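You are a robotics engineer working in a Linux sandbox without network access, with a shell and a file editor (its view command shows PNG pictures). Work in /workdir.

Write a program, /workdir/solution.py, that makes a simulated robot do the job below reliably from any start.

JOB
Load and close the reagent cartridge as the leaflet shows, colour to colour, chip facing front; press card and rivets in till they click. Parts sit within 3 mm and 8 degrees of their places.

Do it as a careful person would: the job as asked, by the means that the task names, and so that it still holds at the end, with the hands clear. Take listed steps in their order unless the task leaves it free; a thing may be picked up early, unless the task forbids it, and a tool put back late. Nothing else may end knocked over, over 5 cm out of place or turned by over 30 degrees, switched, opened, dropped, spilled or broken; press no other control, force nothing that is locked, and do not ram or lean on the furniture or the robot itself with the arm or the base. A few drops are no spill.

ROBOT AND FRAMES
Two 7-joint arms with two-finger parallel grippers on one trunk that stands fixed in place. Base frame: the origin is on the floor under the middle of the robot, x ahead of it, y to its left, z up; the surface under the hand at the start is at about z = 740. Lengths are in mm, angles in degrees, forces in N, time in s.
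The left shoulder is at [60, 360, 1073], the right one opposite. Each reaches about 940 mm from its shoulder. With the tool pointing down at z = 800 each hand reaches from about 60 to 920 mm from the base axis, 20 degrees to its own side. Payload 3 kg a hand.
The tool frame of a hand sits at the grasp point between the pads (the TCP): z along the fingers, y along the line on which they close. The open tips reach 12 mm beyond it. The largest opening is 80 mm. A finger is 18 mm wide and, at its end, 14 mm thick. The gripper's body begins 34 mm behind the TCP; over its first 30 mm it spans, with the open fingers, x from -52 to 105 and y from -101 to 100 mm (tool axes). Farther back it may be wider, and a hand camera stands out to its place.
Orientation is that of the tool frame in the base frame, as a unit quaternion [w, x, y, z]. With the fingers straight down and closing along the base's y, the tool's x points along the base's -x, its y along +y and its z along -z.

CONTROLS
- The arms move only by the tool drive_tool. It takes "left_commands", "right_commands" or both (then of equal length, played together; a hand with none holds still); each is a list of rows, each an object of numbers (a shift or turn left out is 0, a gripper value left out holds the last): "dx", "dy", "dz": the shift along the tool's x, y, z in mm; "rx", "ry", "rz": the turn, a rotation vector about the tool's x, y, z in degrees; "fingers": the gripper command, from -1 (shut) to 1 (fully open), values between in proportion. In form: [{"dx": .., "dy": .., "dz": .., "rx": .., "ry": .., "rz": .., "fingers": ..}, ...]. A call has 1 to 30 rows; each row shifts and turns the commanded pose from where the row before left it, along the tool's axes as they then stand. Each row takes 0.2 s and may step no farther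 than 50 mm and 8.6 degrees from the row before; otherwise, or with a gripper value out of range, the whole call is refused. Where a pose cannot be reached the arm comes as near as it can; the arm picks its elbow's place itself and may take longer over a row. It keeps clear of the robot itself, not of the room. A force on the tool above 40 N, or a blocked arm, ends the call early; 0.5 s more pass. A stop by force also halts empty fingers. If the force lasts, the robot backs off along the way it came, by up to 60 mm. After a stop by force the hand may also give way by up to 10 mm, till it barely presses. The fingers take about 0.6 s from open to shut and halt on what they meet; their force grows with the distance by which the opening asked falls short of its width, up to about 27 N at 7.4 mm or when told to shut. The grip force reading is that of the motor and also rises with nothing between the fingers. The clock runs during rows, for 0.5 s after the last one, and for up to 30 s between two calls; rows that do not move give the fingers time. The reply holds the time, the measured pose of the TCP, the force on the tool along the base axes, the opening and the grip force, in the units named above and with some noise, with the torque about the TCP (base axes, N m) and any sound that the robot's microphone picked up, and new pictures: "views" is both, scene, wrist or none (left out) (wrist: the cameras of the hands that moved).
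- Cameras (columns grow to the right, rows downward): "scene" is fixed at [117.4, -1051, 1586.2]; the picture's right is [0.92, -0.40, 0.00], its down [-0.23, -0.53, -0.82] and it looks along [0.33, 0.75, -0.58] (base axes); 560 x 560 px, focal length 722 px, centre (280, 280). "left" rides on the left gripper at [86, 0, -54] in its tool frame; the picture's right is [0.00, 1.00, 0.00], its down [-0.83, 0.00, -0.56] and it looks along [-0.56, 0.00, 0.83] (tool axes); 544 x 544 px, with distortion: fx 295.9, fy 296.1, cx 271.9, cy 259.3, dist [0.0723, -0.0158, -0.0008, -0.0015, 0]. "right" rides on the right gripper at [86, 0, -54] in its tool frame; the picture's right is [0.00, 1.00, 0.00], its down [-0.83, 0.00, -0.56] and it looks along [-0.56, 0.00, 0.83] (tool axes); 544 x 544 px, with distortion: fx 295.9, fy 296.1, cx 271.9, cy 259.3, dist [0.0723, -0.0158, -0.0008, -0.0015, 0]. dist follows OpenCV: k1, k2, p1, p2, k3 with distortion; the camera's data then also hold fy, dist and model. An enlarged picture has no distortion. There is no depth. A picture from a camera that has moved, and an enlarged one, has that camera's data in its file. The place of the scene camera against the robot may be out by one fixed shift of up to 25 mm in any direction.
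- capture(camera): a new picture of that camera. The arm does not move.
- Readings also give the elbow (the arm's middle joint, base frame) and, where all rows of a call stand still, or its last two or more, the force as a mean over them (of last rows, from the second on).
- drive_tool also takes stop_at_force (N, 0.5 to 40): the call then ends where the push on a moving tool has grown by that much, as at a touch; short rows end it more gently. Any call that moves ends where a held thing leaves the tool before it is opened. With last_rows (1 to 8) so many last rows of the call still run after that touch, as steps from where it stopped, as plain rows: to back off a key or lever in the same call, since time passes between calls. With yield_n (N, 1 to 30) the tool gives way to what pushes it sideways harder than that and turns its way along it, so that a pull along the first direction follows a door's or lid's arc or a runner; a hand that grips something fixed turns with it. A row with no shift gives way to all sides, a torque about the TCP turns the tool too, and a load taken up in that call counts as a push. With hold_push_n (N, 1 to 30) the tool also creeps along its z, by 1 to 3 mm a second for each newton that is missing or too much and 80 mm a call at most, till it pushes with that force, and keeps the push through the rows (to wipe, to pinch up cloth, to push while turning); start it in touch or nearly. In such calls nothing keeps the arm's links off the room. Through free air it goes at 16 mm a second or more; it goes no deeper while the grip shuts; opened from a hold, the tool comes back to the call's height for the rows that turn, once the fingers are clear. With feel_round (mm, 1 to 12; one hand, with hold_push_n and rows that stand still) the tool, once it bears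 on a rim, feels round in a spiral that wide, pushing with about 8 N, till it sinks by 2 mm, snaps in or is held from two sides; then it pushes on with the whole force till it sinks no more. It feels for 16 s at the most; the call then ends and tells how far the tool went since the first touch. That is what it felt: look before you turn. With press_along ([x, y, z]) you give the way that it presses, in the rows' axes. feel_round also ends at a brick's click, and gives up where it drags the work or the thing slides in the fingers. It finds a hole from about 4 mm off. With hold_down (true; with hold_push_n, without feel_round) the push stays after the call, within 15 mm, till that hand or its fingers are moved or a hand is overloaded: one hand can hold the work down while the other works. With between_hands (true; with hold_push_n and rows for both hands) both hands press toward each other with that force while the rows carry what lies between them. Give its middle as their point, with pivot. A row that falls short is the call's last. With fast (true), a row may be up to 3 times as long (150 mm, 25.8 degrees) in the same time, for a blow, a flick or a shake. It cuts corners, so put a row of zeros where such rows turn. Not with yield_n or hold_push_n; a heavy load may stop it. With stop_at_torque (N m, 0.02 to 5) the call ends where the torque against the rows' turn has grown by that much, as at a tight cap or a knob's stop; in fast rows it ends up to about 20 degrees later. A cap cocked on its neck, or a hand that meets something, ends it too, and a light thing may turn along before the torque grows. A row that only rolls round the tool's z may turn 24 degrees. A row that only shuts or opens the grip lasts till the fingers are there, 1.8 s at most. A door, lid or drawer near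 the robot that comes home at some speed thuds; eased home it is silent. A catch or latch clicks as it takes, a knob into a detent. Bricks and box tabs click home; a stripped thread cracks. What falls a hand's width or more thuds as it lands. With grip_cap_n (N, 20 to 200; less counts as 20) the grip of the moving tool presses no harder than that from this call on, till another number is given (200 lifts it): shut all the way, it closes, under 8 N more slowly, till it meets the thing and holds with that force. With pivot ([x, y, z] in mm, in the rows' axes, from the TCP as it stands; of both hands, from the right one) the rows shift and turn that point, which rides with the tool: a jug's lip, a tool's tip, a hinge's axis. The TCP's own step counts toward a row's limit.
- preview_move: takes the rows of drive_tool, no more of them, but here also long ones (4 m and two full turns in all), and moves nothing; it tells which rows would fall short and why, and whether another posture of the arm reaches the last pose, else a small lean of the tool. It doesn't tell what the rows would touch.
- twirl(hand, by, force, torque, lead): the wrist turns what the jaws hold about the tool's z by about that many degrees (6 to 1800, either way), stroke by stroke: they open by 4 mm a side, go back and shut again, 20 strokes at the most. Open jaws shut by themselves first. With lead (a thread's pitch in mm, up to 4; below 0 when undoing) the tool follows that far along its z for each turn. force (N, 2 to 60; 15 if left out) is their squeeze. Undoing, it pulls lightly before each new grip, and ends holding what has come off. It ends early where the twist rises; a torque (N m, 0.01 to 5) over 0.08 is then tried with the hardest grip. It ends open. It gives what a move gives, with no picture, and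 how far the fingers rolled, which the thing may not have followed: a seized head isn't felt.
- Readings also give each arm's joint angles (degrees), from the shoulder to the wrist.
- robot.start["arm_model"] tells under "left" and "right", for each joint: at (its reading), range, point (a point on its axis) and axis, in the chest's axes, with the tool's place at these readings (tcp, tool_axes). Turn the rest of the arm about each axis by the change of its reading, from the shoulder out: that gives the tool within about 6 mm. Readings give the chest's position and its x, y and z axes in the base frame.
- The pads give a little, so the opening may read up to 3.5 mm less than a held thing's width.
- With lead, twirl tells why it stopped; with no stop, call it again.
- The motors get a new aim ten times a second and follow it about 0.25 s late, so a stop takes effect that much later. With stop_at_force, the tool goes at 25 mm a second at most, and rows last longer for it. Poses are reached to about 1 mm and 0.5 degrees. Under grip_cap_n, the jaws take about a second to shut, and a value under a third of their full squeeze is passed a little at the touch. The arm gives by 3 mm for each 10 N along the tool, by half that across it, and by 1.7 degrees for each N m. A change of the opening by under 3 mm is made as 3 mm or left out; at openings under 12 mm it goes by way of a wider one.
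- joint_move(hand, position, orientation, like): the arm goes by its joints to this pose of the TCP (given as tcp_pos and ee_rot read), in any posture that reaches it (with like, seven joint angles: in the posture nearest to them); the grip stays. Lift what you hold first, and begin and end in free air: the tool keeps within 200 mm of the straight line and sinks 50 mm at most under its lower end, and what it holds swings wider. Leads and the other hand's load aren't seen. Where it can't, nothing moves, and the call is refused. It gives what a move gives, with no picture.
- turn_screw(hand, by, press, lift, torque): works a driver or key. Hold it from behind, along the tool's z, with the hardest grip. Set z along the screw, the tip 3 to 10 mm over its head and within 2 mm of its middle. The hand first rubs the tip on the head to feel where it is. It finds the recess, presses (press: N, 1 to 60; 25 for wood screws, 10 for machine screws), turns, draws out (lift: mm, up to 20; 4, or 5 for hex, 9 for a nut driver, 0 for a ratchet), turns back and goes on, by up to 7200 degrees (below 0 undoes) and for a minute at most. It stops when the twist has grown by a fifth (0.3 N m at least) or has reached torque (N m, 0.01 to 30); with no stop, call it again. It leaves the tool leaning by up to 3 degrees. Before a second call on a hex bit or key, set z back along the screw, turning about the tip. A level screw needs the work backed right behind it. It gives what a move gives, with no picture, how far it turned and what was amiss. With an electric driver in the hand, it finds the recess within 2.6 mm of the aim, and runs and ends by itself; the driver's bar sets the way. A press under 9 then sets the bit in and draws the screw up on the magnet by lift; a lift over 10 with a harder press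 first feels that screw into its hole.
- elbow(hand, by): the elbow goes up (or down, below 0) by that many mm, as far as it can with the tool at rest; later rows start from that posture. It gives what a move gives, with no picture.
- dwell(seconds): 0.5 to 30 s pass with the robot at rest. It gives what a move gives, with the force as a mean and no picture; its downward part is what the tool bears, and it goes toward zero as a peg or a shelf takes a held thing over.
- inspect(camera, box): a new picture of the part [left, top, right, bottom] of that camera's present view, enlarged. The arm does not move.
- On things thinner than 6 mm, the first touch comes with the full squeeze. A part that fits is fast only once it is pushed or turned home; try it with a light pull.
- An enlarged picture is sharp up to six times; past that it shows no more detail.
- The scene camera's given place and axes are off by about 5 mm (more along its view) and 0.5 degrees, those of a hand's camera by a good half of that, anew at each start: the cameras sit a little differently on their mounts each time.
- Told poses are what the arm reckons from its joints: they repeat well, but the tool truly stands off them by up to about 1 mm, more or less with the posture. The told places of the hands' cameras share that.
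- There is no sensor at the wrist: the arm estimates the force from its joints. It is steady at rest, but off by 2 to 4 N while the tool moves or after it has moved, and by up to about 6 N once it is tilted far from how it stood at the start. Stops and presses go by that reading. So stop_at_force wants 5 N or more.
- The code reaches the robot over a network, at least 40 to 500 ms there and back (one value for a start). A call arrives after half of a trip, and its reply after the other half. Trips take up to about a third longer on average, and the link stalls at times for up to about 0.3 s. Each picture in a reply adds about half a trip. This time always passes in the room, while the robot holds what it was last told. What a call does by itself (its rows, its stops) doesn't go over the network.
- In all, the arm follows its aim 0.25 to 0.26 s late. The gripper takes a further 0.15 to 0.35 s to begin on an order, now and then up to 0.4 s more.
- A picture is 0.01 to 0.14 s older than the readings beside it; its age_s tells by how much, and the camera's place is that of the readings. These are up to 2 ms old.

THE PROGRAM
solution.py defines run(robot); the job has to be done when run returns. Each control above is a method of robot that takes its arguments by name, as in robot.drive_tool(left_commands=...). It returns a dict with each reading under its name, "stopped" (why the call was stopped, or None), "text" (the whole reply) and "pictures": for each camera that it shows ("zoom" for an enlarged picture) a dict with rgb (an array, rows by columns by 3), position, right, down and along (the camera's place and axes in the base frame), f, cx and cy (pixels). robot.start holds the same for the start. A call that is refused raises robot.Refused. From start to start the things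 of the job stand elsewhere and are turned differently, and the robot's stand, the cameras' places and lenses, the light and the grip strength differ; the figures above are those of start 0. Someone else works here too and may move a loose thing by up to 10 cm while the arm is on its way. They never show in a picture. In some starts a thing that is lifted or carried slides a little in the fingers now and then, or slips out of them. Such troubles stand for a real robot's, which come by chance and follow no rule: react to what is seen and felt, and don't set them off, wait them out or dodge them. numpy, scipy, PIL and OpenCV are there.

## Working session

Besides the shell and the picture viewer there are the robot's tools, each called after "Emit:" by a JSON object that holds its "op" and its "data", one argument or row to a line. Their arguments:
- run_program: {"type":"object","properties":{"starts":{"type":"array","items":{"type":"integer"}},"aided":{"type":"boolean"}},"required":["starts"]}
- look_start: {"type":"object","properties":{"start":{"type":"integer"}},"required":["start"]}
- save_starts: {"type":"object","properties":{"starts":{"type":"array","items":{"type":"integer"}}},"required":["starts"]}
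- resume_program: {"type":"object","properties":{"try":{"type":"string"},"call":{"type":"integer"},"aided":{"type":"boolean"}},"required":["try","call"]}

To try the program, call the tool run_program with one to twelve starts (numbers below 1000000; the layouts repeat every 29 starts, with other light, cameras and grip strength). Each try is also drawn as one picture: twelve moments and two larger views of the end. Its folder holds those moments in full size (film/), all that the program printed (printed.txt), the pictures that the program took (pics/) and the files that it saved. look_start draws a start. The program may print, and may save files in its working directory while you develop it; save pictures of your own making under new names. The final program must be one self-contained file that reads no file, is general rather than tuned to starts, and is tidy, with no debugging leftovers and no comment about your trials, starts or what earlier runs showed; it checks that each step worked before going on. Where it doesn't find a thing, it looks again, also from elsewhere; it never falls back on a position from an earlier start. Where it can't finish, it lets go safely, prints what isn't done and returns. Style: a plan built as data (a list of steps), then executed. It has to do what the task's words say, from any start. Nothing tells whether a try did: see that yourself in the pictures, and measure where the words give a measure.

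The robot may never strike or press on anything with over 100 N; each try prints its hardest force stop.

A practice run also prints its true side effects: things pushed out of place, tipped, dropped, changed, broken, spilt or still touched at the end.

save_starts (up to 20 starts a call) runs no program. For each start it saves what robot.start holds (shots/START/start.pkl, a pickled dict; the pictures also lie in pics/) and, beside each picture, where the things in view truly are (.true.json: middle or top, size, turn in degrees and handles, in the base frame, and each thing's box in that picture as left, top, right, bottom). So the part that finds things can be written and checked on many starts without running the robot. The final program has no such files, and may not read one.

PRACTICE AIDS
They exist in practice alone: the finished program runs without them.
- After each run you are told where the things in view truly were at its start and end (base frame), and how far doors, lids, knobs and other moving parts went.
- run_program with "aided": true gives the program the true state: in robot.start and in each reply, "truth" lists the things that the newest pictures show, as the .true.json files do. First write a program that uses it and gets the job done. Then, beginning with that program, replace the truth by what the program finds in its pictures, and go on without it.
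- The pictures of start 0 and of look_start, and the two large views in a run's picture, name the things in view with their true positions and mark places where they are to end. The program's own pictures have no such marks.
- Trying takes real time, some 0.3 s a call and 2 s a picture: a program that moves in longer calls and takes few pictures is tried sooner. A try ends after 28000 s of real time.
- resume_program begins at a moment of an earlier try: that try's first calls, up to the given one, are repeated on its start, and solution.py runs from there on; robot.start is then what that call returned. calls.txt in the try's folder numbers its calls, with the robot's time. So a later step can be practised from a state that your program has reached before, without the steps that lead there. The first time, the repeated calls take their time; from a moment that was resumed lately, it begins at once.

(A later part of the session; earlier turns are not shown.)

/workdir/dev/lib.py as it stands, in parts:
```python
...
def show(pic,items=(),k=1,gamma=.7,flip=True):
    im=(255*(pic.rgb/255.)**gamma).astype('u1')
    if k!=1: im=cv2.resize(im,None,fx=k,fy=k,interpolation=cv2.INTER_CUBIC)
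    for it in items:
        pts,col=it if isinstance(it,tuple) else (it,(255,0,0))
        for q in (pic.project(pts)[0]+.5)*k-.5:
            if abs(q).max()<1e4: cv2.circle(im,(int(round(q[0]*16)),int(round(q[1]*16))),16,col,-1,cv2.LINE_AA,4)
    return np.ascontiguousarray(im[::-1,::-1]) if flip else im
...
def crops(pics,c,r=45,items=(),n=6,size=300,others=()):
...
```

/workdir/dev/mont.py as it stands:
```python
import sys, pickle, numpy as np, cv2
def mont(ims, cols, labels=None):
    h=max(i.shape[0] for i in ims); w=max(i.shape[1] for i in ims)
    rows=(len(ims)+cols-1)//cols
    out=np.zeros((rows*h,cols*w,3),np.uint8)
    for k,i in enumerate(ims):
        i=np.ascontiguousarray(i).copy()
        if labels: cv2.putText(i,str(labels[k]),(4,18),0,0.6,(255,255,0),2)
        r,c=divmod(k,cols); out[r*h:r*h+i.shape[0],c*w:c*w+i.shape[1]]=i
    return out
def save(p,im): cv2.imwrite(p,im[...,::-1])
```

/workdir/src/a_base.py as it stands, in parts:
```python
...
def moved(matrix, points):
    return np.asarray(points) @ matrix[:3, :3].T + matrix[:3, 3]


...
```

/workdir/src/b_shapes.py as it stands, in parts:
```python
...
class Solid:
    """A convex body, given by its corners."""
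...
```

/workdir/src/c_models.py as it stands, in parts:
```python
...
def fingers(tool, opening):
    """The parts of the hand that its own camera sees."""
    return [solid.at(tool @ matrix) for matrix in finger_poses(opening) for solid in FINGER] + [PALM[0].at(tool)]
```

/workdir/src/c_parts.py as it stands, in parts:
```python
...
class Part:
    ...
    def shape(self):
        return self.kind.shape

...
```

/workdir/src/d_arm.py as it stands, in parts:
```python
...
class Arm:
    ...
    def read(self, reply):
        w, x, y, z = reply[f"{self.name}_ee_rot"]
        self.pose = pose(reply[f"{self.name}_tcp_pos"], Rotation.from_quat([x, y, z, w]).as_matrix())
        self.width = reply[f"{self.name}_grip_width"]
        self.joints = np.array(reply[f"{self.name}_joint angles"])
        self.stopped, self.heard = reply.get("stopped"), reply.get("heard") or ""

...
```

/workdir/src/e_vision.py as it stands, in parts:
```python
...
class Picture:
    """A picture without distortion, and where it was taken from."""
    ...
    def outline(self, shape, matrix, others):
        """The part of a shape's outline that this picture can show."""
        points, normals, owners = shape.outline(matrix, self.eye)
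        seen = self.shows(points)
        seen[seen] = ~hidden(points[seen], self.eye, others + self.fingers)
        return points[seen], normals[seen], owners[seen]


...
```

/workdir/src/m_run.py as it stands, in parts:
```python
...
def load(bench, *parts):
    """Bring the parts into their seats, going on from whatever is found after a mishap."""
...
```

```bash
cd /workdir; cut -c1-200 runs/014_start0/trace.txt | head -60; cat runs/014_start0/printed.txt | tail -3
```

```text
  11 calibrate right CARTRIDGE 0.90 [697.2 -66.1 748.1] -84.56 [ 1.5  1.4 -0.1]
  22 calibrate left CARTRIDGE 0.96 [697.2 -66.5 747.9] -84.79 [-4.4 -1.3 -3.8]
  72 leaflet [ 98.2 129.8  -8.3] t0.1
  72 find_parts 24 pics; [] doubt ['chip card']
  76    sure [(42, 0.79), (37, 0.82), (34, 0.87), (33, 0.87)]
  76 MOVE teal tank left c1.1 grip 0 tilt 0 0 from [-434.5 -181.3   -7.9] t0.2 SEAT (208s)
  79    fit spot_check TANK shown 1.00 q 0.96 [-0.4  0.2 -0.3] [ 0.1 -0.2 -0. ]
  85    fit measure_grip TANK shown 1.00 q 0.91 [-0.4  0.  -0.4] [0.1 0.2 0.1]
  85    fit measure_seat CARTRIDGE shown 0.19 q 0.80 [-0.1  0.2  0.1] [-0. -0. -0.]
  87    lower True err [0.6 0.6 0.4] w 55.9
  91    fit spot_check TANK shown 0.75 q 0.94 [ 0.7  0.4 -0.2] [-0.4  0.9 -0.3]
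  91    misfit [ 1.3 -0.4  1.1]
  91 MOVE black tank left c0.8 grip 0 tilt 0 0 from [-237.7   -8.5    0.1] t0.2 SEAT (243s)
  94    fit spot_check TANK shown 1.00 q 0.91 [ 0.1 -0.5 -0.6] [ 0.2  0.1 -0.1]
 100    fit measure_grip TANK shown 1.00 q 0.90 [-0.6 -0.  -0.1] [0.2 0.4 0. ]
 100    fit measure_seat CARTRIDGE shown 0.20 q 0.87 [-0.2  0.4  0.1] [-0.  -0.  -0.1]
 102    lower True err [ 0.6 -0.1  0.4] w 55.9
 106    fit spot_check TANK shown 0.58 q 0.95 [ 0.5 -0.2  0.1] [-0.2  0.7  0.1]
 106    misfit [ 0.8 -0.2  0.7]
 106 MOVE cream tank left c0.8 grip 0 tilt 0 0 from [-393.6 -104.9   -7.9] t0.3 SEAT (278s)
 109    fit spot_check TANK shown 1.00 q 0.96 [-0.2  0.2 -0.3] [0.2 0.  0. ]
 115    fit measure_grip TANK shown 0.94 q 0.49 [0.2 0.  0.7] [-0.1 -0.2  0. ]
 115    fit measure_grip TANK shown 0.94 q 0.51 [-0.6 -0.1  1.2] [0.  0.7 0.1]
 115    fit measure_grip TANK shown 1.01 q 0.31 [ 2.3  0.3 -2.4] [ 0.1 -1.6 -0.2]
 115    fit measure_grip TANK shown 0.93 q 0.37 [4.5 0.3 0.2] [-0.2  0.9  0.1]
 115    fit measure_grip TANK shown 0.90 q 0.26 [ 1.2 -0.   3.2] [0.1 3.6 0.1]
 115    fit measure_grip TANK shown 0.92 q 0.43 [0.7 0.1 0.1] [-0.1  6.3  0.2]
 115    fit measure_grip TANK shown 0.91 q 0.38 [-1.9 -0.1 -2.3] [ 0.1 -1.3 -0. ]
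 115    fit measure_grip TANK shown 0.91 q 0.32 [ 2.8 -0.   1.2] [ 0.1  2.6 -0.3]
 117    fit measure_grip TANK shown 0.94 q 0.50 [0.2 0.  0.8] [ 0.  -0.2  0. ]
 117    fit measure_grip TANK shown 0.93 q 0.51 [-0.1  0.1  1.1] [-0.1  0.   0.1]
 117    fit measure_grip TANK shown 1.00 q 0.29 [ 0.9  0.3 -1.7] [-0.3 -0.5  0. ]
 117    fit measure_grip TANK shown 0.96 q 0.37 [4.2 0.2 0.5] [-0.5  1.1  0.1]
 117    fit measure_grip TANK shown 0.90 q 0.28 [ 3.4 -0.   1.3] [-0.1  2.4  0.1]
 117    fit measure_grip TANK shown 0.92 q 0.43 [ 0.8  0.1 -0. ] [-0.1  6.2  0.2]
 117    fit measure_grip TANK shown 0.91 q 0.37 [-2.  -0.2 -2.2] [ 0.1 -1.2  0. ]
 117    fit measure_grip TANK shown 0.91 q 0.31 [2.7 0.1 1.2] [-0.1  2.7 -0.1]
 117    fit measure_seat CARTRIDGE shown 0.15 q 0.96 [ 0.3  0.4 -0. ] [-0.   0.  -0.1]
 119    lower True err [-0.   0.8  0.2] w 45.9
 123    fit spot_check TANK shown 0.72 q 0.62 [ 0.2  0.  -0.1] [-0.3  0.6 -0.3]
 123    misfit [ 1.  -0.4  0.9]
 123 MOVE red vial right c0.9 grip 0 tilt 0 0 from [399.9 -66.9  -8. ] t0.2 SEAT (319s)
 127    fit spot_check VIAL shown 1.00 q 0.94 [ 0.1 -0.1 -0. ] [-0.1 -0.  -0.2]
 133    fit measure_grip VIAL shown 0.92 q 0.82 [ 0.1 -0.1  0.5] [ 0.3 -0.4 -0. ]
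 133    fit measure_seat CARTRIDGE shown 0.55 q 0.96 [ 0.  -0.1 -0. ] [-0.  -0.  -0.1]
 135    lower True err [0.9 0.1 0.8] w 17.0
 139    fit spot_check VIAL shown 0.67 q 0.91 [ 0.3 -0.1 -0.1] [ 0.1  0.1 -0. ]
 139    misfit [ 0.3 -0.1  0.1]
 139 MOVE orange vial right c0.6 grip 0 tilt 0 0 from [221.   46.4   0. ] t0.2 SEAT (357s)
 142    fit spot_check VIAL shown 1.00 q 0.95 [-0.2  0.3  0. ] [ 0.1 -0.1  0.2]
 148    fit measure_grip VIAL shown 0.90 q 0.87 [-0.3 -0.  -0.2] [-0.2 -0.1 -0. ]
 148    fit measure_seat CARTRIDGE shown 0.72 q 0.96 [-0.  -0.1 -0. ] [-0.  -0.  -0.1]
 150    lower True err [0.7 0.3 0.4] w 17.0
 154    fit spot_check VIAL shown 0.68 q 0.92 [ 0.3 -0.2 -0. ] [ 0.3  0.3 -0.1]
 154    misfit [ 0.3 -0.   0.3]
 154 MOVE yellow vial right c0.5 grip 0 tilt 0 0 from [179.9  42.3   0. ] t0.2 SEAT (393s)
 157    fit spot_check VIAL shown 1.00 q 0.96 [-0.1  0.6 -0. ] [ 0.  -0.1  0. ]
 163    fit measure_grip VIAL shown 0.90 q 0.88 [0.4 0.  0.5] [-0.4 -0.2 -0. ]
 163    fit measure_seat CARTRIDGE shown 0.76 q 0.97 [ 0.1 -0.3  0. ] [-0.   0.  -0.1]
 165    lower True err [-0.3  0.3  1.2] w 17.0
Trying again: the front left rivet did not go where it should.
Trying again: the front right rivet does not show where it should be.
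Stopped: the front right rivet is not in its seat. Not done: press in the rivets; check the cover and the rivets; take the hands away.
```

View /workdir/runs/014_start0/film.png

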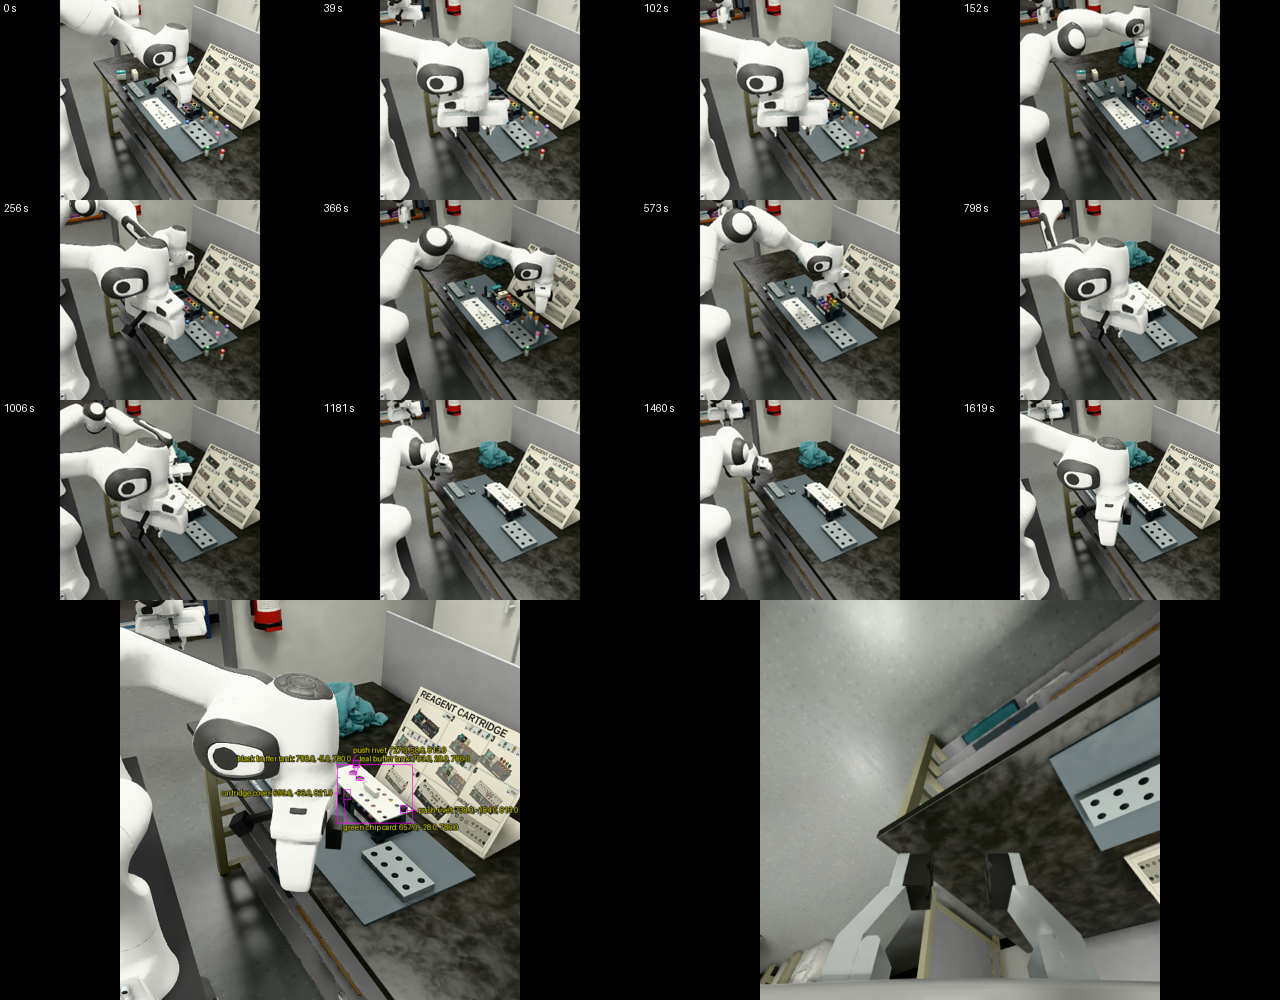

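```bash
cd /workdir && cat >> dev/lib.py <<'E'
def load_fits(run):
    d=glob.glob(f'/workdir/runs/{run}')[0]; out=[]
    with open(d+'/fits.pkl','rb') as f:
        while True:
            try: out.append(pickle.load(f))
            except EOFError: break
    return out
def repic(q):
    p=Picture.__new__(Picture); p.rgb=cv2.imdecode(q['rgb'],1); p.arm=None; p.told=q['cam']; p.f=q['f']; p.middle=q['middle']; p.size=np.array(p.rgb.shape[1::-1]); p.tool=q['tool']; p.opening=q['opening']; p.fingers=fingers(p.tool,p.opening); return p
def fit_view(e,size=480,k=0):
    p=repic(e['pics'][k]); sh=globals()[e['shape']]; oth=[Solid(c,None,a) for c,a in e['others']]
    im=show(p,[(p.outline(sh,e['pose'],oth)[0],(255,0,0))],k=size/p.size[0]); cv2.putText(im,'%d %s'%(e['n'],e['ctx']),(4,16),0,.5,(255,255,0),1); return im
E
cat > dev/fv.py <<'E'
"fv.py run n[:ctx] ... -> tmp/a.png"
exec(open('/workdir/dev/lib.py').read())
F=load_fits(sys.argv[1]); ims=[]
for a in sys.argv[2:]:
    n,_,c=a.partition(':'); ims.append(fit_view([e for e in F if e['n']==int(n) and c in e['ctx']][0],int(os.environ.get('SZ',440))))
C=min(4,len(ims)); ims+=[0*ims[0]]*(-len(ims)%C)
cv2.imwrite('/workdir/tmp/a.png',np.vstack([np.hstack(ims[i:i+C]) for i in range(0,len(ims),C)])[...,::-1])
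E
python3 dev/fv.py 014_start0 100:grip 109 115:grip 123; sed -n 108,116p runs/014_start0/calls.txt | cut -c1-200; awk '$1>=240' runs/014_start0/trace.txt | cut -c1-190 | head -110
```

```text
108 291.8 s drive_tool
109 292.1 s inspect
110 293.3 s drive_tool
111 296.9 s drive_tool
112 299.0 s drive_tool
113 300.5 s drive_tool
114 304.9 s drive_tool
115 305.3 s inspect
116 307.4 s drive_tool
 240    lower True err [ 0.1 -0.3  0.7] w 17.0
 244    fit spot_check VIAL shown 0.67 q 0.96 [-0.1 -0.6  0.4] [ 0.2 -0.3 -0.1]
 244    misfit [1.5 0.3 0.3]
 244 MOVE chip card right c0.5 grip 1 tilt 0 0 from [-264.7  -93.9    0.1] t0.4 SEAT (580s)
 247    fit spot_check CARD shown 0.86 q 0.95 [-0.5 -0.4  0. ] [-0.  -0.   0.2]
 253    fit measure_grip CARD shown 0.76 q 0.81 [-0.1  0.   0. ] [ 0.1 -0.   0. ]
 253    fit measure_grip CARD shown 0.76 q 0.81 [ 1.8  0.  -0.9] [-0.1  1.5  0.1]
 253    fit measure_grip CARD shown 0.82 q 0.88 [2.1 0.1 1.1] [ 0.2  6.6 -0.1]
 255    fit measure_grip CARD shown 0.82 q 0.91 [-0.   0.1  0. ] [-0.1 -0.  -0.1]
 255    fit measure_seat CARTRIDGE shown 0.10 q 0.84 [-0.2 -0.2 -0.2] [-0.  -0.  -0.1]
 257    . ['lower'] {} [-44.2 -38.1  61. ] F [0.6, -1.0, 1.2] w 3.3 stopped in row 21 (right hand): the force on the tool changed by as much as was asked; the commanded pose now lies on the 
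 258    . ['lower'] {'hold_push_n': 10.0, 'feel_round': 4} [-44.  -37.9  60. ] F [0.0, 1.2, 0.1] w 3.3 stopped in row 2 (right hand): it sank and bears again, or is held from two sides; the 
 258    lower True err [-0.1  0.2  0.9] w 3.3
 259    . ['push_in'] {'hold_push_n': 16.0} [-43.7 -36.8  59. ] F [-4.0, -0.8, 15.9] w 3.3  
 260    . ['push_in'] {'hold_push_n': 24.0} [-43.8 -36.2  57.6] F [-7.7, -2.6, 23.3] w 3.3  
 261    . ['push_in'] {'hold_push_n': 30.0} [-42.7 -35.6  53.4] F [-9.2, -7.5, 29.3] w 3.7  snap
 266    fit spot_check CARD shown 0.54 q 0.96 [0.  1.8 0.5] [-1.2 -0.   0.3]
 266    misfit [1.7 0.3 1.2]
 266 MOVE library tube right c1.1 grip 0 tilt 1 0 from [-179.3  -93.9    0.1] t0.9 SEAT (666s)
 269    fit spot_check TUBE shown 0.74 q 0.89 [-2.  -0.8  0.2] [-0.1 -0.  -0. ]
 275    fit measure_grip TUBE shown 0.84 q 0.76 [ 0.4 -0.1 -0.1] [0.  0.2 0. ]
 275    fit measure_grip TUBE shown 0.84 q 0.85 [ 1.8 -0.  -1.1] [ 0.1  0.7 -0. ]
 275    fit measure_seat CARTRIDGE shown 0.07 q 0.96 [ 0.4  1.5 -0.1] [-0. -0. -0.]
 277    lower True err [-0.6 -0.3  0.2] w 12.2
 281    fit spot_check TUBE shown 0.73 q 0.87 [ 0.1 -0.5  1.2] [-0.1 -0.3  0. ]
 281    misfit [1.1 1.1 0.3]
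 287    fit inspect_seats TANK shown 2.25 q 0.46 [ 0.3 -2.8  2.4] [-2.4 -0.8  1.6]
 287 inspect [ 0.3 -0.7  0.4] [ 0.5 -0.3  0.7] [3.4 2.1 2.8] [0.7 0.6 0.5] [0.8 0.4 1. ] [0.6 0.5 0.8] [0.4 0.5 0.5] [0.1 0.7 0.4] [0.6 0.4 0.5] [0.4 0.6 0.5] [0.2 0.7 0.8] [0.8 0.1 1.2] [0.
 287 MOVE cream tank right c3.7 grip 1 tilt 20 20 from [-24.9   9.5   6.8] t2.7 SEAT (705s)
 290    fit spot_check TANK shown 0.80 q 0.52 [-1.7  0.   0.2] [ 0.3 -0.  -1. ]
 296    fit measure_grip TANK shown 0.95 q 0.36 [0.6 0.  0.5] [-0.1 -0.6  0.2]
 296    fit measure_grip TANK shown 0.91 q 0.53 [-1.6 -0.1  2.8] [-0.2 -0.4  0.2]
 296    fit measure_grip TANK shown 0.91 q 0.27 [-0.5 -0.2  2. ] [-0.1  2.   0.3]
 296    fit measure_grip TANK shown 0.96 q 0.40 [ 3.   0.4 -0.6] [-0.3 -1.8  0.2]
 296    fit measure_grip TANK shown 0.88 q 0.35 [-3.6 -0.1 -2.2] [-0.3  2.3  0.3]
 296    fit measure_grip TANK shown 0.89 q 0.36 [-4.   0.2 -2.1] [-0.2 -1.6 -0. ]
 296    fit measure_grip TANK shown 0.87 q 0.44 [-4.7 -0.  -0.2] [-0.2 -0.6  0.1]
 296    fit measure_grip TANK shown 0.87 q 0.28 [ 0.1  0.  -1.9] [-0.2 -0.7  0.2]
 299    fit measure_grip TANK shown 0.90 q 0.48 [-0.7 -0.1  0.2] [ 0.1  0.5 -0. ]
 299    fit measure_grip TANK shown 0.89 q 0.54 [-1.6 -0.2  0.7] [0.2 1.1 0. ]
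 299    fit measure_grip TANK shown 0.90 q 0.39 [ 1.3 -0.2  1.2] [ 0.2 -1.6  0.1]
 299    fit measure_grip TANK shown 0.93 q 0.35 [ 0.9 -0.1 -1.5] [ 0.2 -0.8 -0. ]
 299    fit measure_grip TANK shown 0.86 q 0.41 [-3.3  0.  -3.7] [ 0.   2.5 -0.1]
 299    fit measure_grip TANK shown 0.91 q 0.28 [ 1.8 -0.1  1.6] [ 0.1  2.8 -0.1]
 299    fit measure_grip TANK shown 0.87 q 0.27 [-0.3  0.1  1.3] [-0.2  2.6  0. ]
 299    fit measure_grip TANK shown 0.88 q 0.32 [-1.  -0.1 -0. ] [-0.2 -1.3  0.1]
 301    fit measure_grip TANK shown 0.91 q 0.49 [-0.1 -0.1  0. ] [0.  0.2 0. ]
 301    fit measure_grip TANK shown 0.89 q 0.51 [-1.  -0.2  0.4] [ 0.   0.7 -0. ]
 301    fit measure_grip TANK shown 0.90 q 0.37 [ 1.2 -0.2  1.4] [-0.  -3.5 -0. ]
 301    fit measure_grip TANK shown 0.92 q 0.46 [ 0.   0.2 -0.4] [-0.1 -5.8 -0.2]
 301    fit measure_grip TANK shown 0.86 q 0.33 [-3.2  0.1 -3.1] [-0.2  1.4  0. ]
 301    fit measure_grip TANK shown 0.91 q 0.27 [1.6 0.  1.2] [-0.1  1.5 -0.1]
 301    fit measure_grip TANK shown 0.88 q 0.26 [ 1.6 -0.1 -0.4] [ 0.2  1.3 -0.2]
 301    fit measure_grip TANK shown 0.88 q 0.32 [ 0.1  0.2 -0.8] [-0.1 -2.3 -0.4]
 303    fit measure_grip TANK shown 0.91 q 0.49 [-0.6 -0.1  0.1] [ 0.   0.8 -0. ]
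 303    fit measure_grip TANK shown 0.90 q 0.54 [-1.3  0.1  0.5] [-0.1  1.2 -0.2]
 303    fit measure_grip TANK shown 0.90 q 0.38 [1.2 0.  1.2] [-0.2 -0.3 -0.2]
 303    fit measure_grip TANK shown 0.90 q 0.32 [-0.8 -0.2  0.3] [-0.1  1.9 -0. ]
 303    fit measure_grip TANK shown 0.83 q 0.36 [-4.8  0.2 -0.3] [-0.1  1.3 -0.1]
 303    fit measure_grip TANK shown 0.90 q 0.14 [-0.4  0.2 -0. ] [-0.1  0.3 -0.1]
 303    fit measure_grip TANK shown 0.86 q 0.31 [-2.3  0.1 -1.1] [-0.  -2.5 -0.2]
 303    fit measure_grip TANK shown 0.88 q 0.15 [ 1.3 -0.   0.1] [0. 1. 0.]
 305    lower True err [-0.2 -0.7  0.6] w 45.1
 309    fit spot_check TANK shown 0.97 q 0.55 [ 0.1  0.4 -0.8] [-0.8 -1.5 -0.1]
 309 MOVE cream tank right c1.1 grip 0 tilt 2 0 from [ 401. -201.   -7.] t2.0 SEAT (762s)
 312    fit spot_check TANK shown 1.01 q 0.47 [-0.7 -0.5 -0.4] [ 0.5 -0.2 -0.3]
 318    fit measure_grip TANK shown 1.00 q 0.37 [ 0.7 -0.1  0.3] [-0.   0.5  0.1]
 318    fit measure_grip TANK shown 0.93 q 0.58 [-2.2  0.2  3.2] [-0.4  2.2  0.1]
 318    fit measure_grip TANK shown 1.00 q 0.41 [ 2.5 -0.2 -3.4] [-0.1 -0.7  0.2]
 318    fit measure_grip TANK shown 0.93 q 0.39 [ 3.4 -0.5  1. ] [ 0.1  1.4 -0. ]
 318    fit measure_grip TANK shown 0.84 q 0.33 [-5.9 -0.1 -1.3] [-0.1 -0.9  0.3]
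 318    fit measure_grip TANK shown 0.94 q 0.37 [ 1.1  0.1 -2.8] [-0.   2.6 -0.1]
 318    fit measure_grip TANK shown 0.91 q 0.34 [-2.   0.4 -1.4] [-0.7 -1.1  0.1]
 318    fit measure_grip TANK shown 0.91 q 0.35 [ 1.  -0.2  4.1] [ 0.3  2.5 -0. ]
 320    fit measure_grip TANK shown 0.93 q 0.55 [-0.1  0.   0. ] [ 0.   0.1 -0. ]
 320    fit measure_grip TANK shown 0.93 q 0.56 [-0.1  0.1  0. ] [ 0.   0.1 -0. ]
 320    fit measure_grip TANK shown 0.84 q 0.33 [-2.3  0.5  2. ] [-0.5 -1.4 -0.4]
 320    fit measure_grip TANK shown 0.92 q 0.41 [ 1.3 -0.2  2.3] [ 0.2  5.  -0.1]
 320    fit measure_grip TANK shown 0.86 q 0.35 [-3.8  0.  -1.1] [-0.1 -4.9  0.1]
 320    fit measure_grip TANK shown 0.90 q 0.42 [ 0.2  0.3 -1.5] [-0.3  3.5  0. ]
 320    fit measure_grip TANK shown 0.89 q 0.37 [-2.  -0.  -2.1] [-0.1 -2.2  0. ]
 320    fit measure_grip TANK shown 0.90 q 0.37 [3.7 0.1 0.1] [ 0.   3.9 -0. ]
 320    fit measure_seat CARTRIDGE shown 0.19 q 0.95 [-0.1  0.2  0.1] [-0. -0. -0.]
 322    lower True err [-1.  -0.2 -0.2] w 44.0
 326    fit spot_check TANK shown 0.76 q 0.57 [-0.2 -1.1 -0.5] [ 0.7 -0.7 -0.7]
 326    misfit [ 0.9 -0.4  1.2]
 326 MOVE cover right c1.6 grip 1 tilt 0 0 from [  -0.7 -142.9    0.1] t0.1 SEAT (805s)
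 329    fit spot_check COVER shown 0.68 q 0.96 [-0.7  0.5  0.1] [-0.  -0.1  0.2]
 335    fit measure_grip COVER shown 0.55 q 0.91 [-0.6 -0.1  0.5] [ 0.2 -0.1 -0.2]
 335    fit measure_seat CARTRIDGE shown 0.00 q 0.00 [0. 0. 0.] [0. 0. 0.]
 337    lower True err [-0.1  0.   1. ] w 13.7
 341    fit spot_check COVER shown 0.65 q 0.88 [0.  0.1 0.9] [-0.3 -0.1 -0.2]
 341    misfit [0.1 0.9 0.3]
 341 MOVE front left rivet left c8.8 grip 10 tilt 0 15 from [-192.4 -254.9    0.4] t89.9 to [-290.    13.    14.5] t105.0 (849s)
 345    fit spot_check RIVET shown 1.00 q 0.79 [-1.1  0.1  0.1] [ 0.  -0.  -0.1]
 351    fit measure_grip RIVET shown 0.89 q 0.89 [-0.5 -0.  -0.6] [ 0.  -0.1  0. ]
 353    lower True err [-0.2  0.2  0.6] w 15.9
 357    fit spot_check RIVET shown 1.00 q 0.76 [ 2.1 -3.5 -0.3] [1.3 1.9 0.2]
 357 MOVE front left rivet left c2.3 grip 4 tilt 33 70 from [-288.     9.6   13.7] t102.8 SEAT (885s)
 361    fit spot_check RIVET shown 1.00 q 0.69 [-0.7  0.9 -0.1] [ 0.   0.1 -1. ]
 368    fit measure_grip RIVET shown 0.93 q 0.61 [-0.7 -0.  -0.4] [ 0.  -0.1 -0. ]
 368    fit measure_grip RIVET shown 0.92 q 0.94 [-1.  -0.  -0.9] [ 0.  11.9  0. ]
 368 carry_out TROUBLE the front left rivet did not go where it should
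 371    . ['recover'] {} [-308.5   25.7   23.6] F [-1.5, 0.1, 5.0] w 15.9 stopped in row 13 (left hand): the force on the tool changed by as much as was asked; the commanded pose now lies on
 377 find_parts 2 pics; [('front left rivet', '[-283.     5.5    8.9] t90.0')] doubt []
 377 MOVE front left rivet left c2.1 grip 4 tilt 20 70 from [-283.     5.5    8.4] t90.0 SEAT (934s)
 381    fit spot_check RIVET shown 1.00 q 0.92 [0.3 0.2 0.5] [-0.1 -0.1 -0. ]
 388    fit measure_grip RIVET shown 0.92 q 0.90 [ 0.  0. -0.] [ 0.  -0.2  0. ]
 388    fit measure_seat CARTRIDGE shown 0.00 q 0.00 [0. 0. 0.] [0. 0. 0.]
 390    lower True err [ 0.1  0.1 -0.4] w 15.9
```

View /workdir/tmp/a.png

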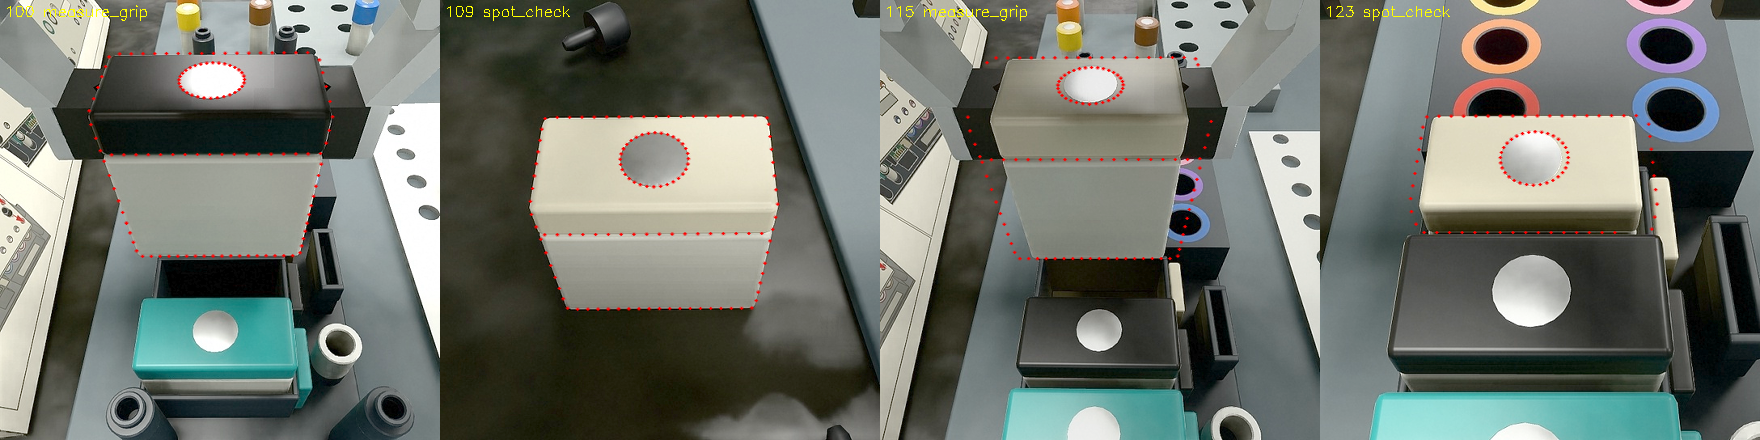

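```bash
cd /workdir && awk '$1>=390' runs/014_start0/trace.txt | cut -c1-170 | grep -v "fit spot_check" | head -64; grep "lower" runs/014_start0/trace.txt | awk '$1<245' | cut -c1-80 | tr '\n' ';'; ls runs/014_start0 runs/014_start0/film; ls runs/014_start0/pics | wc -l
```

```text
 390    lower True err [ 0.1  0.1 -0.4] w 15.9
 394    misfit [0.5 3.1 0.2]
 394 PRESS front left rivet
 401    . ['push_in'] {'hold_push_n': 16.0} [-120.8  -39.5   89.4] F [-2.8, 2.3, 16.8] w 0.0  snap
 405    misfit [0.3 1.8 0.8] True
 405 MOVE back left rivet left c8.4 grip 15 tilt 1 0 from [-358.1 -161.     0.2] t89.1 to [-298.6   32.4    8.9] t90.0 (1007s)
 414    fit measure_grip RIVET shown 0.94 q 0.90 [ 0.3  0.  -0. ] [-0.1  0.   0.1]
 416    lower True err [0.3 0.4 0.3] w 24.4
 420 MOVE back left rivet left c2.0 grip 4 tilt 20 70 from [-298.9   33.5    8.4] t89.8 SEAT (1039s)
 429    fit measure_grip RIVET shown 0.93 q 0.90 [-0.1  0.  -0.3] [-0. -0. -0.]
 429    fit measure_seat CARTRIDGE shown 0.00 q 0.00 [0. 0. 0.] [0. 0. 0.]
 431    lower True err [-0.   0.3  0.6] w 15.9
 435    misfit [0.8 3.  0.2]
 435 PRESS back left rivet
 442    . ['push_in'] {'hold_push_n': 16.0} [-120.4   41.4   90.5] F [-4.5, 2.4, 16.5] w 0.0  
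 443    . ['push_in'] {'hold_push_n': 24.0} [-120.5   41.2   89.5] F [-7.3, 5.5, 24.1] w 0.0  snap
 447    misfit [1.  1.8 0.7] True
 447 MOVE back right rivet left c8.8 grip 8 tilt 1 0 from [-416.9  -11.1    0.2] t89.1 to [ -52.8 -190.3    8.5] t90.0 (1108s)
 456    fit measure_grip RIVET shown 0.93 q 0.90 [-0.3  0.  -0.6] [-0.   0.3 -0.1]
 458    lower True err [-0.5 -0.1  0.5] w 15.9
 462 MOVE back right rivet right c3.2 grip 4 tilt 20 70 from [ -53.1 -190.6    8.6] t90.4 SEAT (1146s)
 474    fit measure_grip RIVET shown 0.95 q 0.85 [-0.1 -0.  -0.4] [0.  0.2 0. ]
 474    fit measure_seat CARTRIDGE shown 0.00 q 0.00 [0. 0. 0.] [0. 0. 0.]
 476    lower True err [ 0.4 -0.2  0.5] w 15.9
 480    misfit [0.7 2.5 0.2]
 480 PRESS back right rivet
 487    . ['push_in'] {'hold_push_n': 16.0} [121.   28.6  90.1] F [-2.7, -1.3, 15.8] w 0.0  
 488    . ['push_in'] {'hold_push_n': 24.0} [121.   28.4  89.3] F [-7.9, -4.5, 24.0] w 0.0  snap
 492    misfit [0.3 1.1 0.9] True
 492 MOVE front right rivet right c19.6 grip 4 tilt 20 20 from [-280.5 -213.5    8.4] t90.0 to [-450.  -192.7    1.1] t90.0 (1225s)
 506    fit measure_grip RIVET shown 0.93 q 0.79 [-0.7  0.  -0.9] [-0.  -0.3 -0. ]
 506    fit measure_grip RIVET shown 0.93 q 0.82 [-0.1  0.  -1.5] [-0.  -0.1 -0.1]
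 506    fit measure_grip RIVET shown 0.95 q 0.69 [-0.9  0.   1.4] [ 0.   1.7 -0. ]
 506    fit measure_grip RIVET shown 0.92 q 0.59 [-0.9 -0.  -2. ] [-0.   0.2 -0. ]
 506    fit measure_grip RIVET shown 1.00 q 0.33 [-0.3 -0.1 -0.4] [ 0.  -1.4  0. ]
 506    fit measure_grip RIVET shown 0.96 q 0.30 [-0.2 -0.2  0.3] [ 0.   0.2 -0.1]
 506    fit measure_grip RIVET shown 0.95 q 0.27 [ 0.1 -0.1 -1.3] [ 0.  -0.8  0. ]
 506    fit measure_grip RIVET shown 1.00 q 0.27 [-2.4  0.1 -4.3] [-0.  -1.8  0.1]
 508    lower True err [-0.1  0.8 -0.1] w 15.9
 512 spot_check TROUBLE the front right rivet does not show where it should be
 512 let_go TROUBLE the front right rivet does not show where it should be
 512 carry_out TROUBLE the front right rivet does not show where it should be
 524 find_parts 2 pics; [('front right rivet', '[-455.5 -201.9    0.9] t89.9')] doubt []
 524 MOVE front right rivet right c19.9 grip 3 tilt 30 30 from [-455.5 -201.9    0.4] t89.9 to [-450.  -192.7    1.1] t90.0 (1298s)
 538    fit measure_grip RIVET shown 0.93 q 0.76 [-0.8 -0.  -0.3] [ 0. -0. -0.]
 538    fit measure_grip RIVET shown 0.93 q 0.77 [-1.1 -0.  -0.1] [-0.  -0.2 -0. ]
 538    fit measure_grip RIVET shown 0.95 q 0.78 [-0.5 -0.1  0.1] [ 0.  13.5 -0. ]
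 538    fit measure_grip RIVET shown 0.94 q 0.68 [-1.5 -0.1 -0.4] [ 0.  -6.9 -0. ]
 538    fit measure_grip RIVET shown 1.00 q 0.63 [-4.2 -0.  -1.7] [ 0.  -3.4 -0. ]
 538    fit measure_grip RIVET shown 1.00 q 0.23 [-0.2 -0.   0.4] [0.  0.2 0. ]
 538    fit measure_grip RIVET shown 1.00 q 0.22 [-0.5  0.   0.7] [ 0.   0.8 -0. ]
 538    fit measure_grip RIVET shown 1.00 q 0.18 [2.4 0.  2. ] [ 0.  -0.8  0. ]
 540    lower True err [0.3 0.2 0.6] w 15.9
 544 MOVE front right rivet right c19.6 grip 3 tilt 30 30 from [-448.8 -191.8    0.6] t90.4 to [-450.  -192.7    1.1] t90.0 (1349s)
 553    fit measure_grip RIVET shown 0.93 q 0.74 [-0.5 -0.  -0.8] [ 0.  -0.2 -0. ]
 553    fit measure_grip RIVET shown 0.93 q 0.78 [ 0.2 -0.  -1.4] [ 0.   0.2 -0. ]
 553    fit measure_grip RIVET shown 0.92 q 0.59 [-2.3 -0.1  2.4] [ 0.   3.6 -0. ]
 553    fit measure_grip RIVET shown 0.93 q 0.66 [-0.6 -0.  -1.4] [ 0.  -5.4 -0. ]
 553    fit measure_grip RIVET shown 0.96 q 0.63 [-3.6 -0.1 -2.2] [ 0.  -5.5 -0. ]
 553    fit measure_grip RIVET shown 1.00 q 0.29 [ 0.2 -0.   0.3] [ 0.   0.1 -0. ]
 553    fit measure_grip RIVET shown 1.00 q 0.22 [ 0.8 -0.   0.6] [ 0.   0.5 -0. ]
 553    fit measure_grip RIVET shown 1.00 q 0.19 [ 1.8 -0.1  2.3] [ 0.1 -0.9  0. ]
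 555    lower True err [-0.4  0.1  0. ] w 15.9
 559 MOVE front right rivet right c19.6 grip 3 tilt 30 30 from [-448.  -192.1    0.6] t90.4 to [-450.  -192.7    1.1] t90.0 (1385s)
  87    lower True err [0.6 0.6 0.4] w 55.9; 102    lower True err [ 0.6 -0.1  0.4] w 55.9; 119    lower True err [-0.   0.8  0.2] w 45.9; 135    lower True err [0.9 0.1 0.8] w 17.0; 150    lower True err [0.7 0.3 0.4] w 17.0; 165    lower True err [-0.3  0.3  1.2] w 17.0; 180    lower True err [0.4 0.3 0.7] w 17.0; 195    lower True err [-0.7 -0.3  0.6] w 17.8; 210    lower True err [ 0.7 -0.1  1. ] w 17.0; 225    lower True err [0.2 0.3 0.9] w 17.0; 240    lower True err [ 0.1 -0.3  0.7] w 17.0;runs/014_start0:
calls.txt
film
film.png
fits.pkl
pics
printed.txt
solution.py
trace.txt

runs/014_start0/film:
00_0s.png
01_39s.png
02_102s.png
03_152s.png
04_256s.png
05_366s.png
06_573s.png
07_798s.png
08_1006s.png
09_1181s.png
10_1460s.png
11_1619s.png
320
```

```bash
cd /workdir && ls -ld --time-style=full-iso runs/012* runs/013*/log.pkl | awk '{print $7,$9}' | cut -c1-8,19- | tr '\n' ' '; cat > /tmp/w.py <<'E'
exec(open('/workdir/dev/lib.py').read())
F=load_fits('014_start0'); ims=[]
for n,c in ((247,'spot'),(253,'grip'),(269,'spot'),(275,'grip'),(148,'grip'),(388,'grip'),(405,'spot'),(512,'spot')):
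    e=[e for e in F if e['n']==n and c in e['ctx']][0]; p=repic(e['pics'][0]); sh=globals()[e['shape']]
    T=e['guess'] if c=='grip' else e['pose']
    ims.append(crops([p],moved(T,sh.centre),sh.radius+4,[(sh,T)],1,460,[Solid(c,None,a) for c,a in e['others']])[0])
cv2.imwrite('/workdir/tmp/a.png',np.vstack([np.hstack(ims[:4]),np.hstack(ims[4:])])[...,::-1]); print(p.size)
E
python3 /tmp/w.py
```

```text
15:03:44 runs/012_start0 15:07:03 runs/013_start1/log.pkl 15:07:13 runs/013_start11/log.pkl 15:07:02 runs/013_start14/log.pkl 15:06:39 runs/013_start16/log.pkl 15:06:49 runs/013_start18/log.pkl 15:07:08 runs/013_start2/log.pkl 15:07:18 runs/013_start20/log.pkl 15:07:12 runs/013_start23/log.pkl 15:06:57 runs/013_start28/log.pkl 15:06:59 runs/013_start4/log.pkl 15:07:05 runs/013_start5/log.pkl 15:06:18 runs/013_start8/log.pkl [544 544]
```

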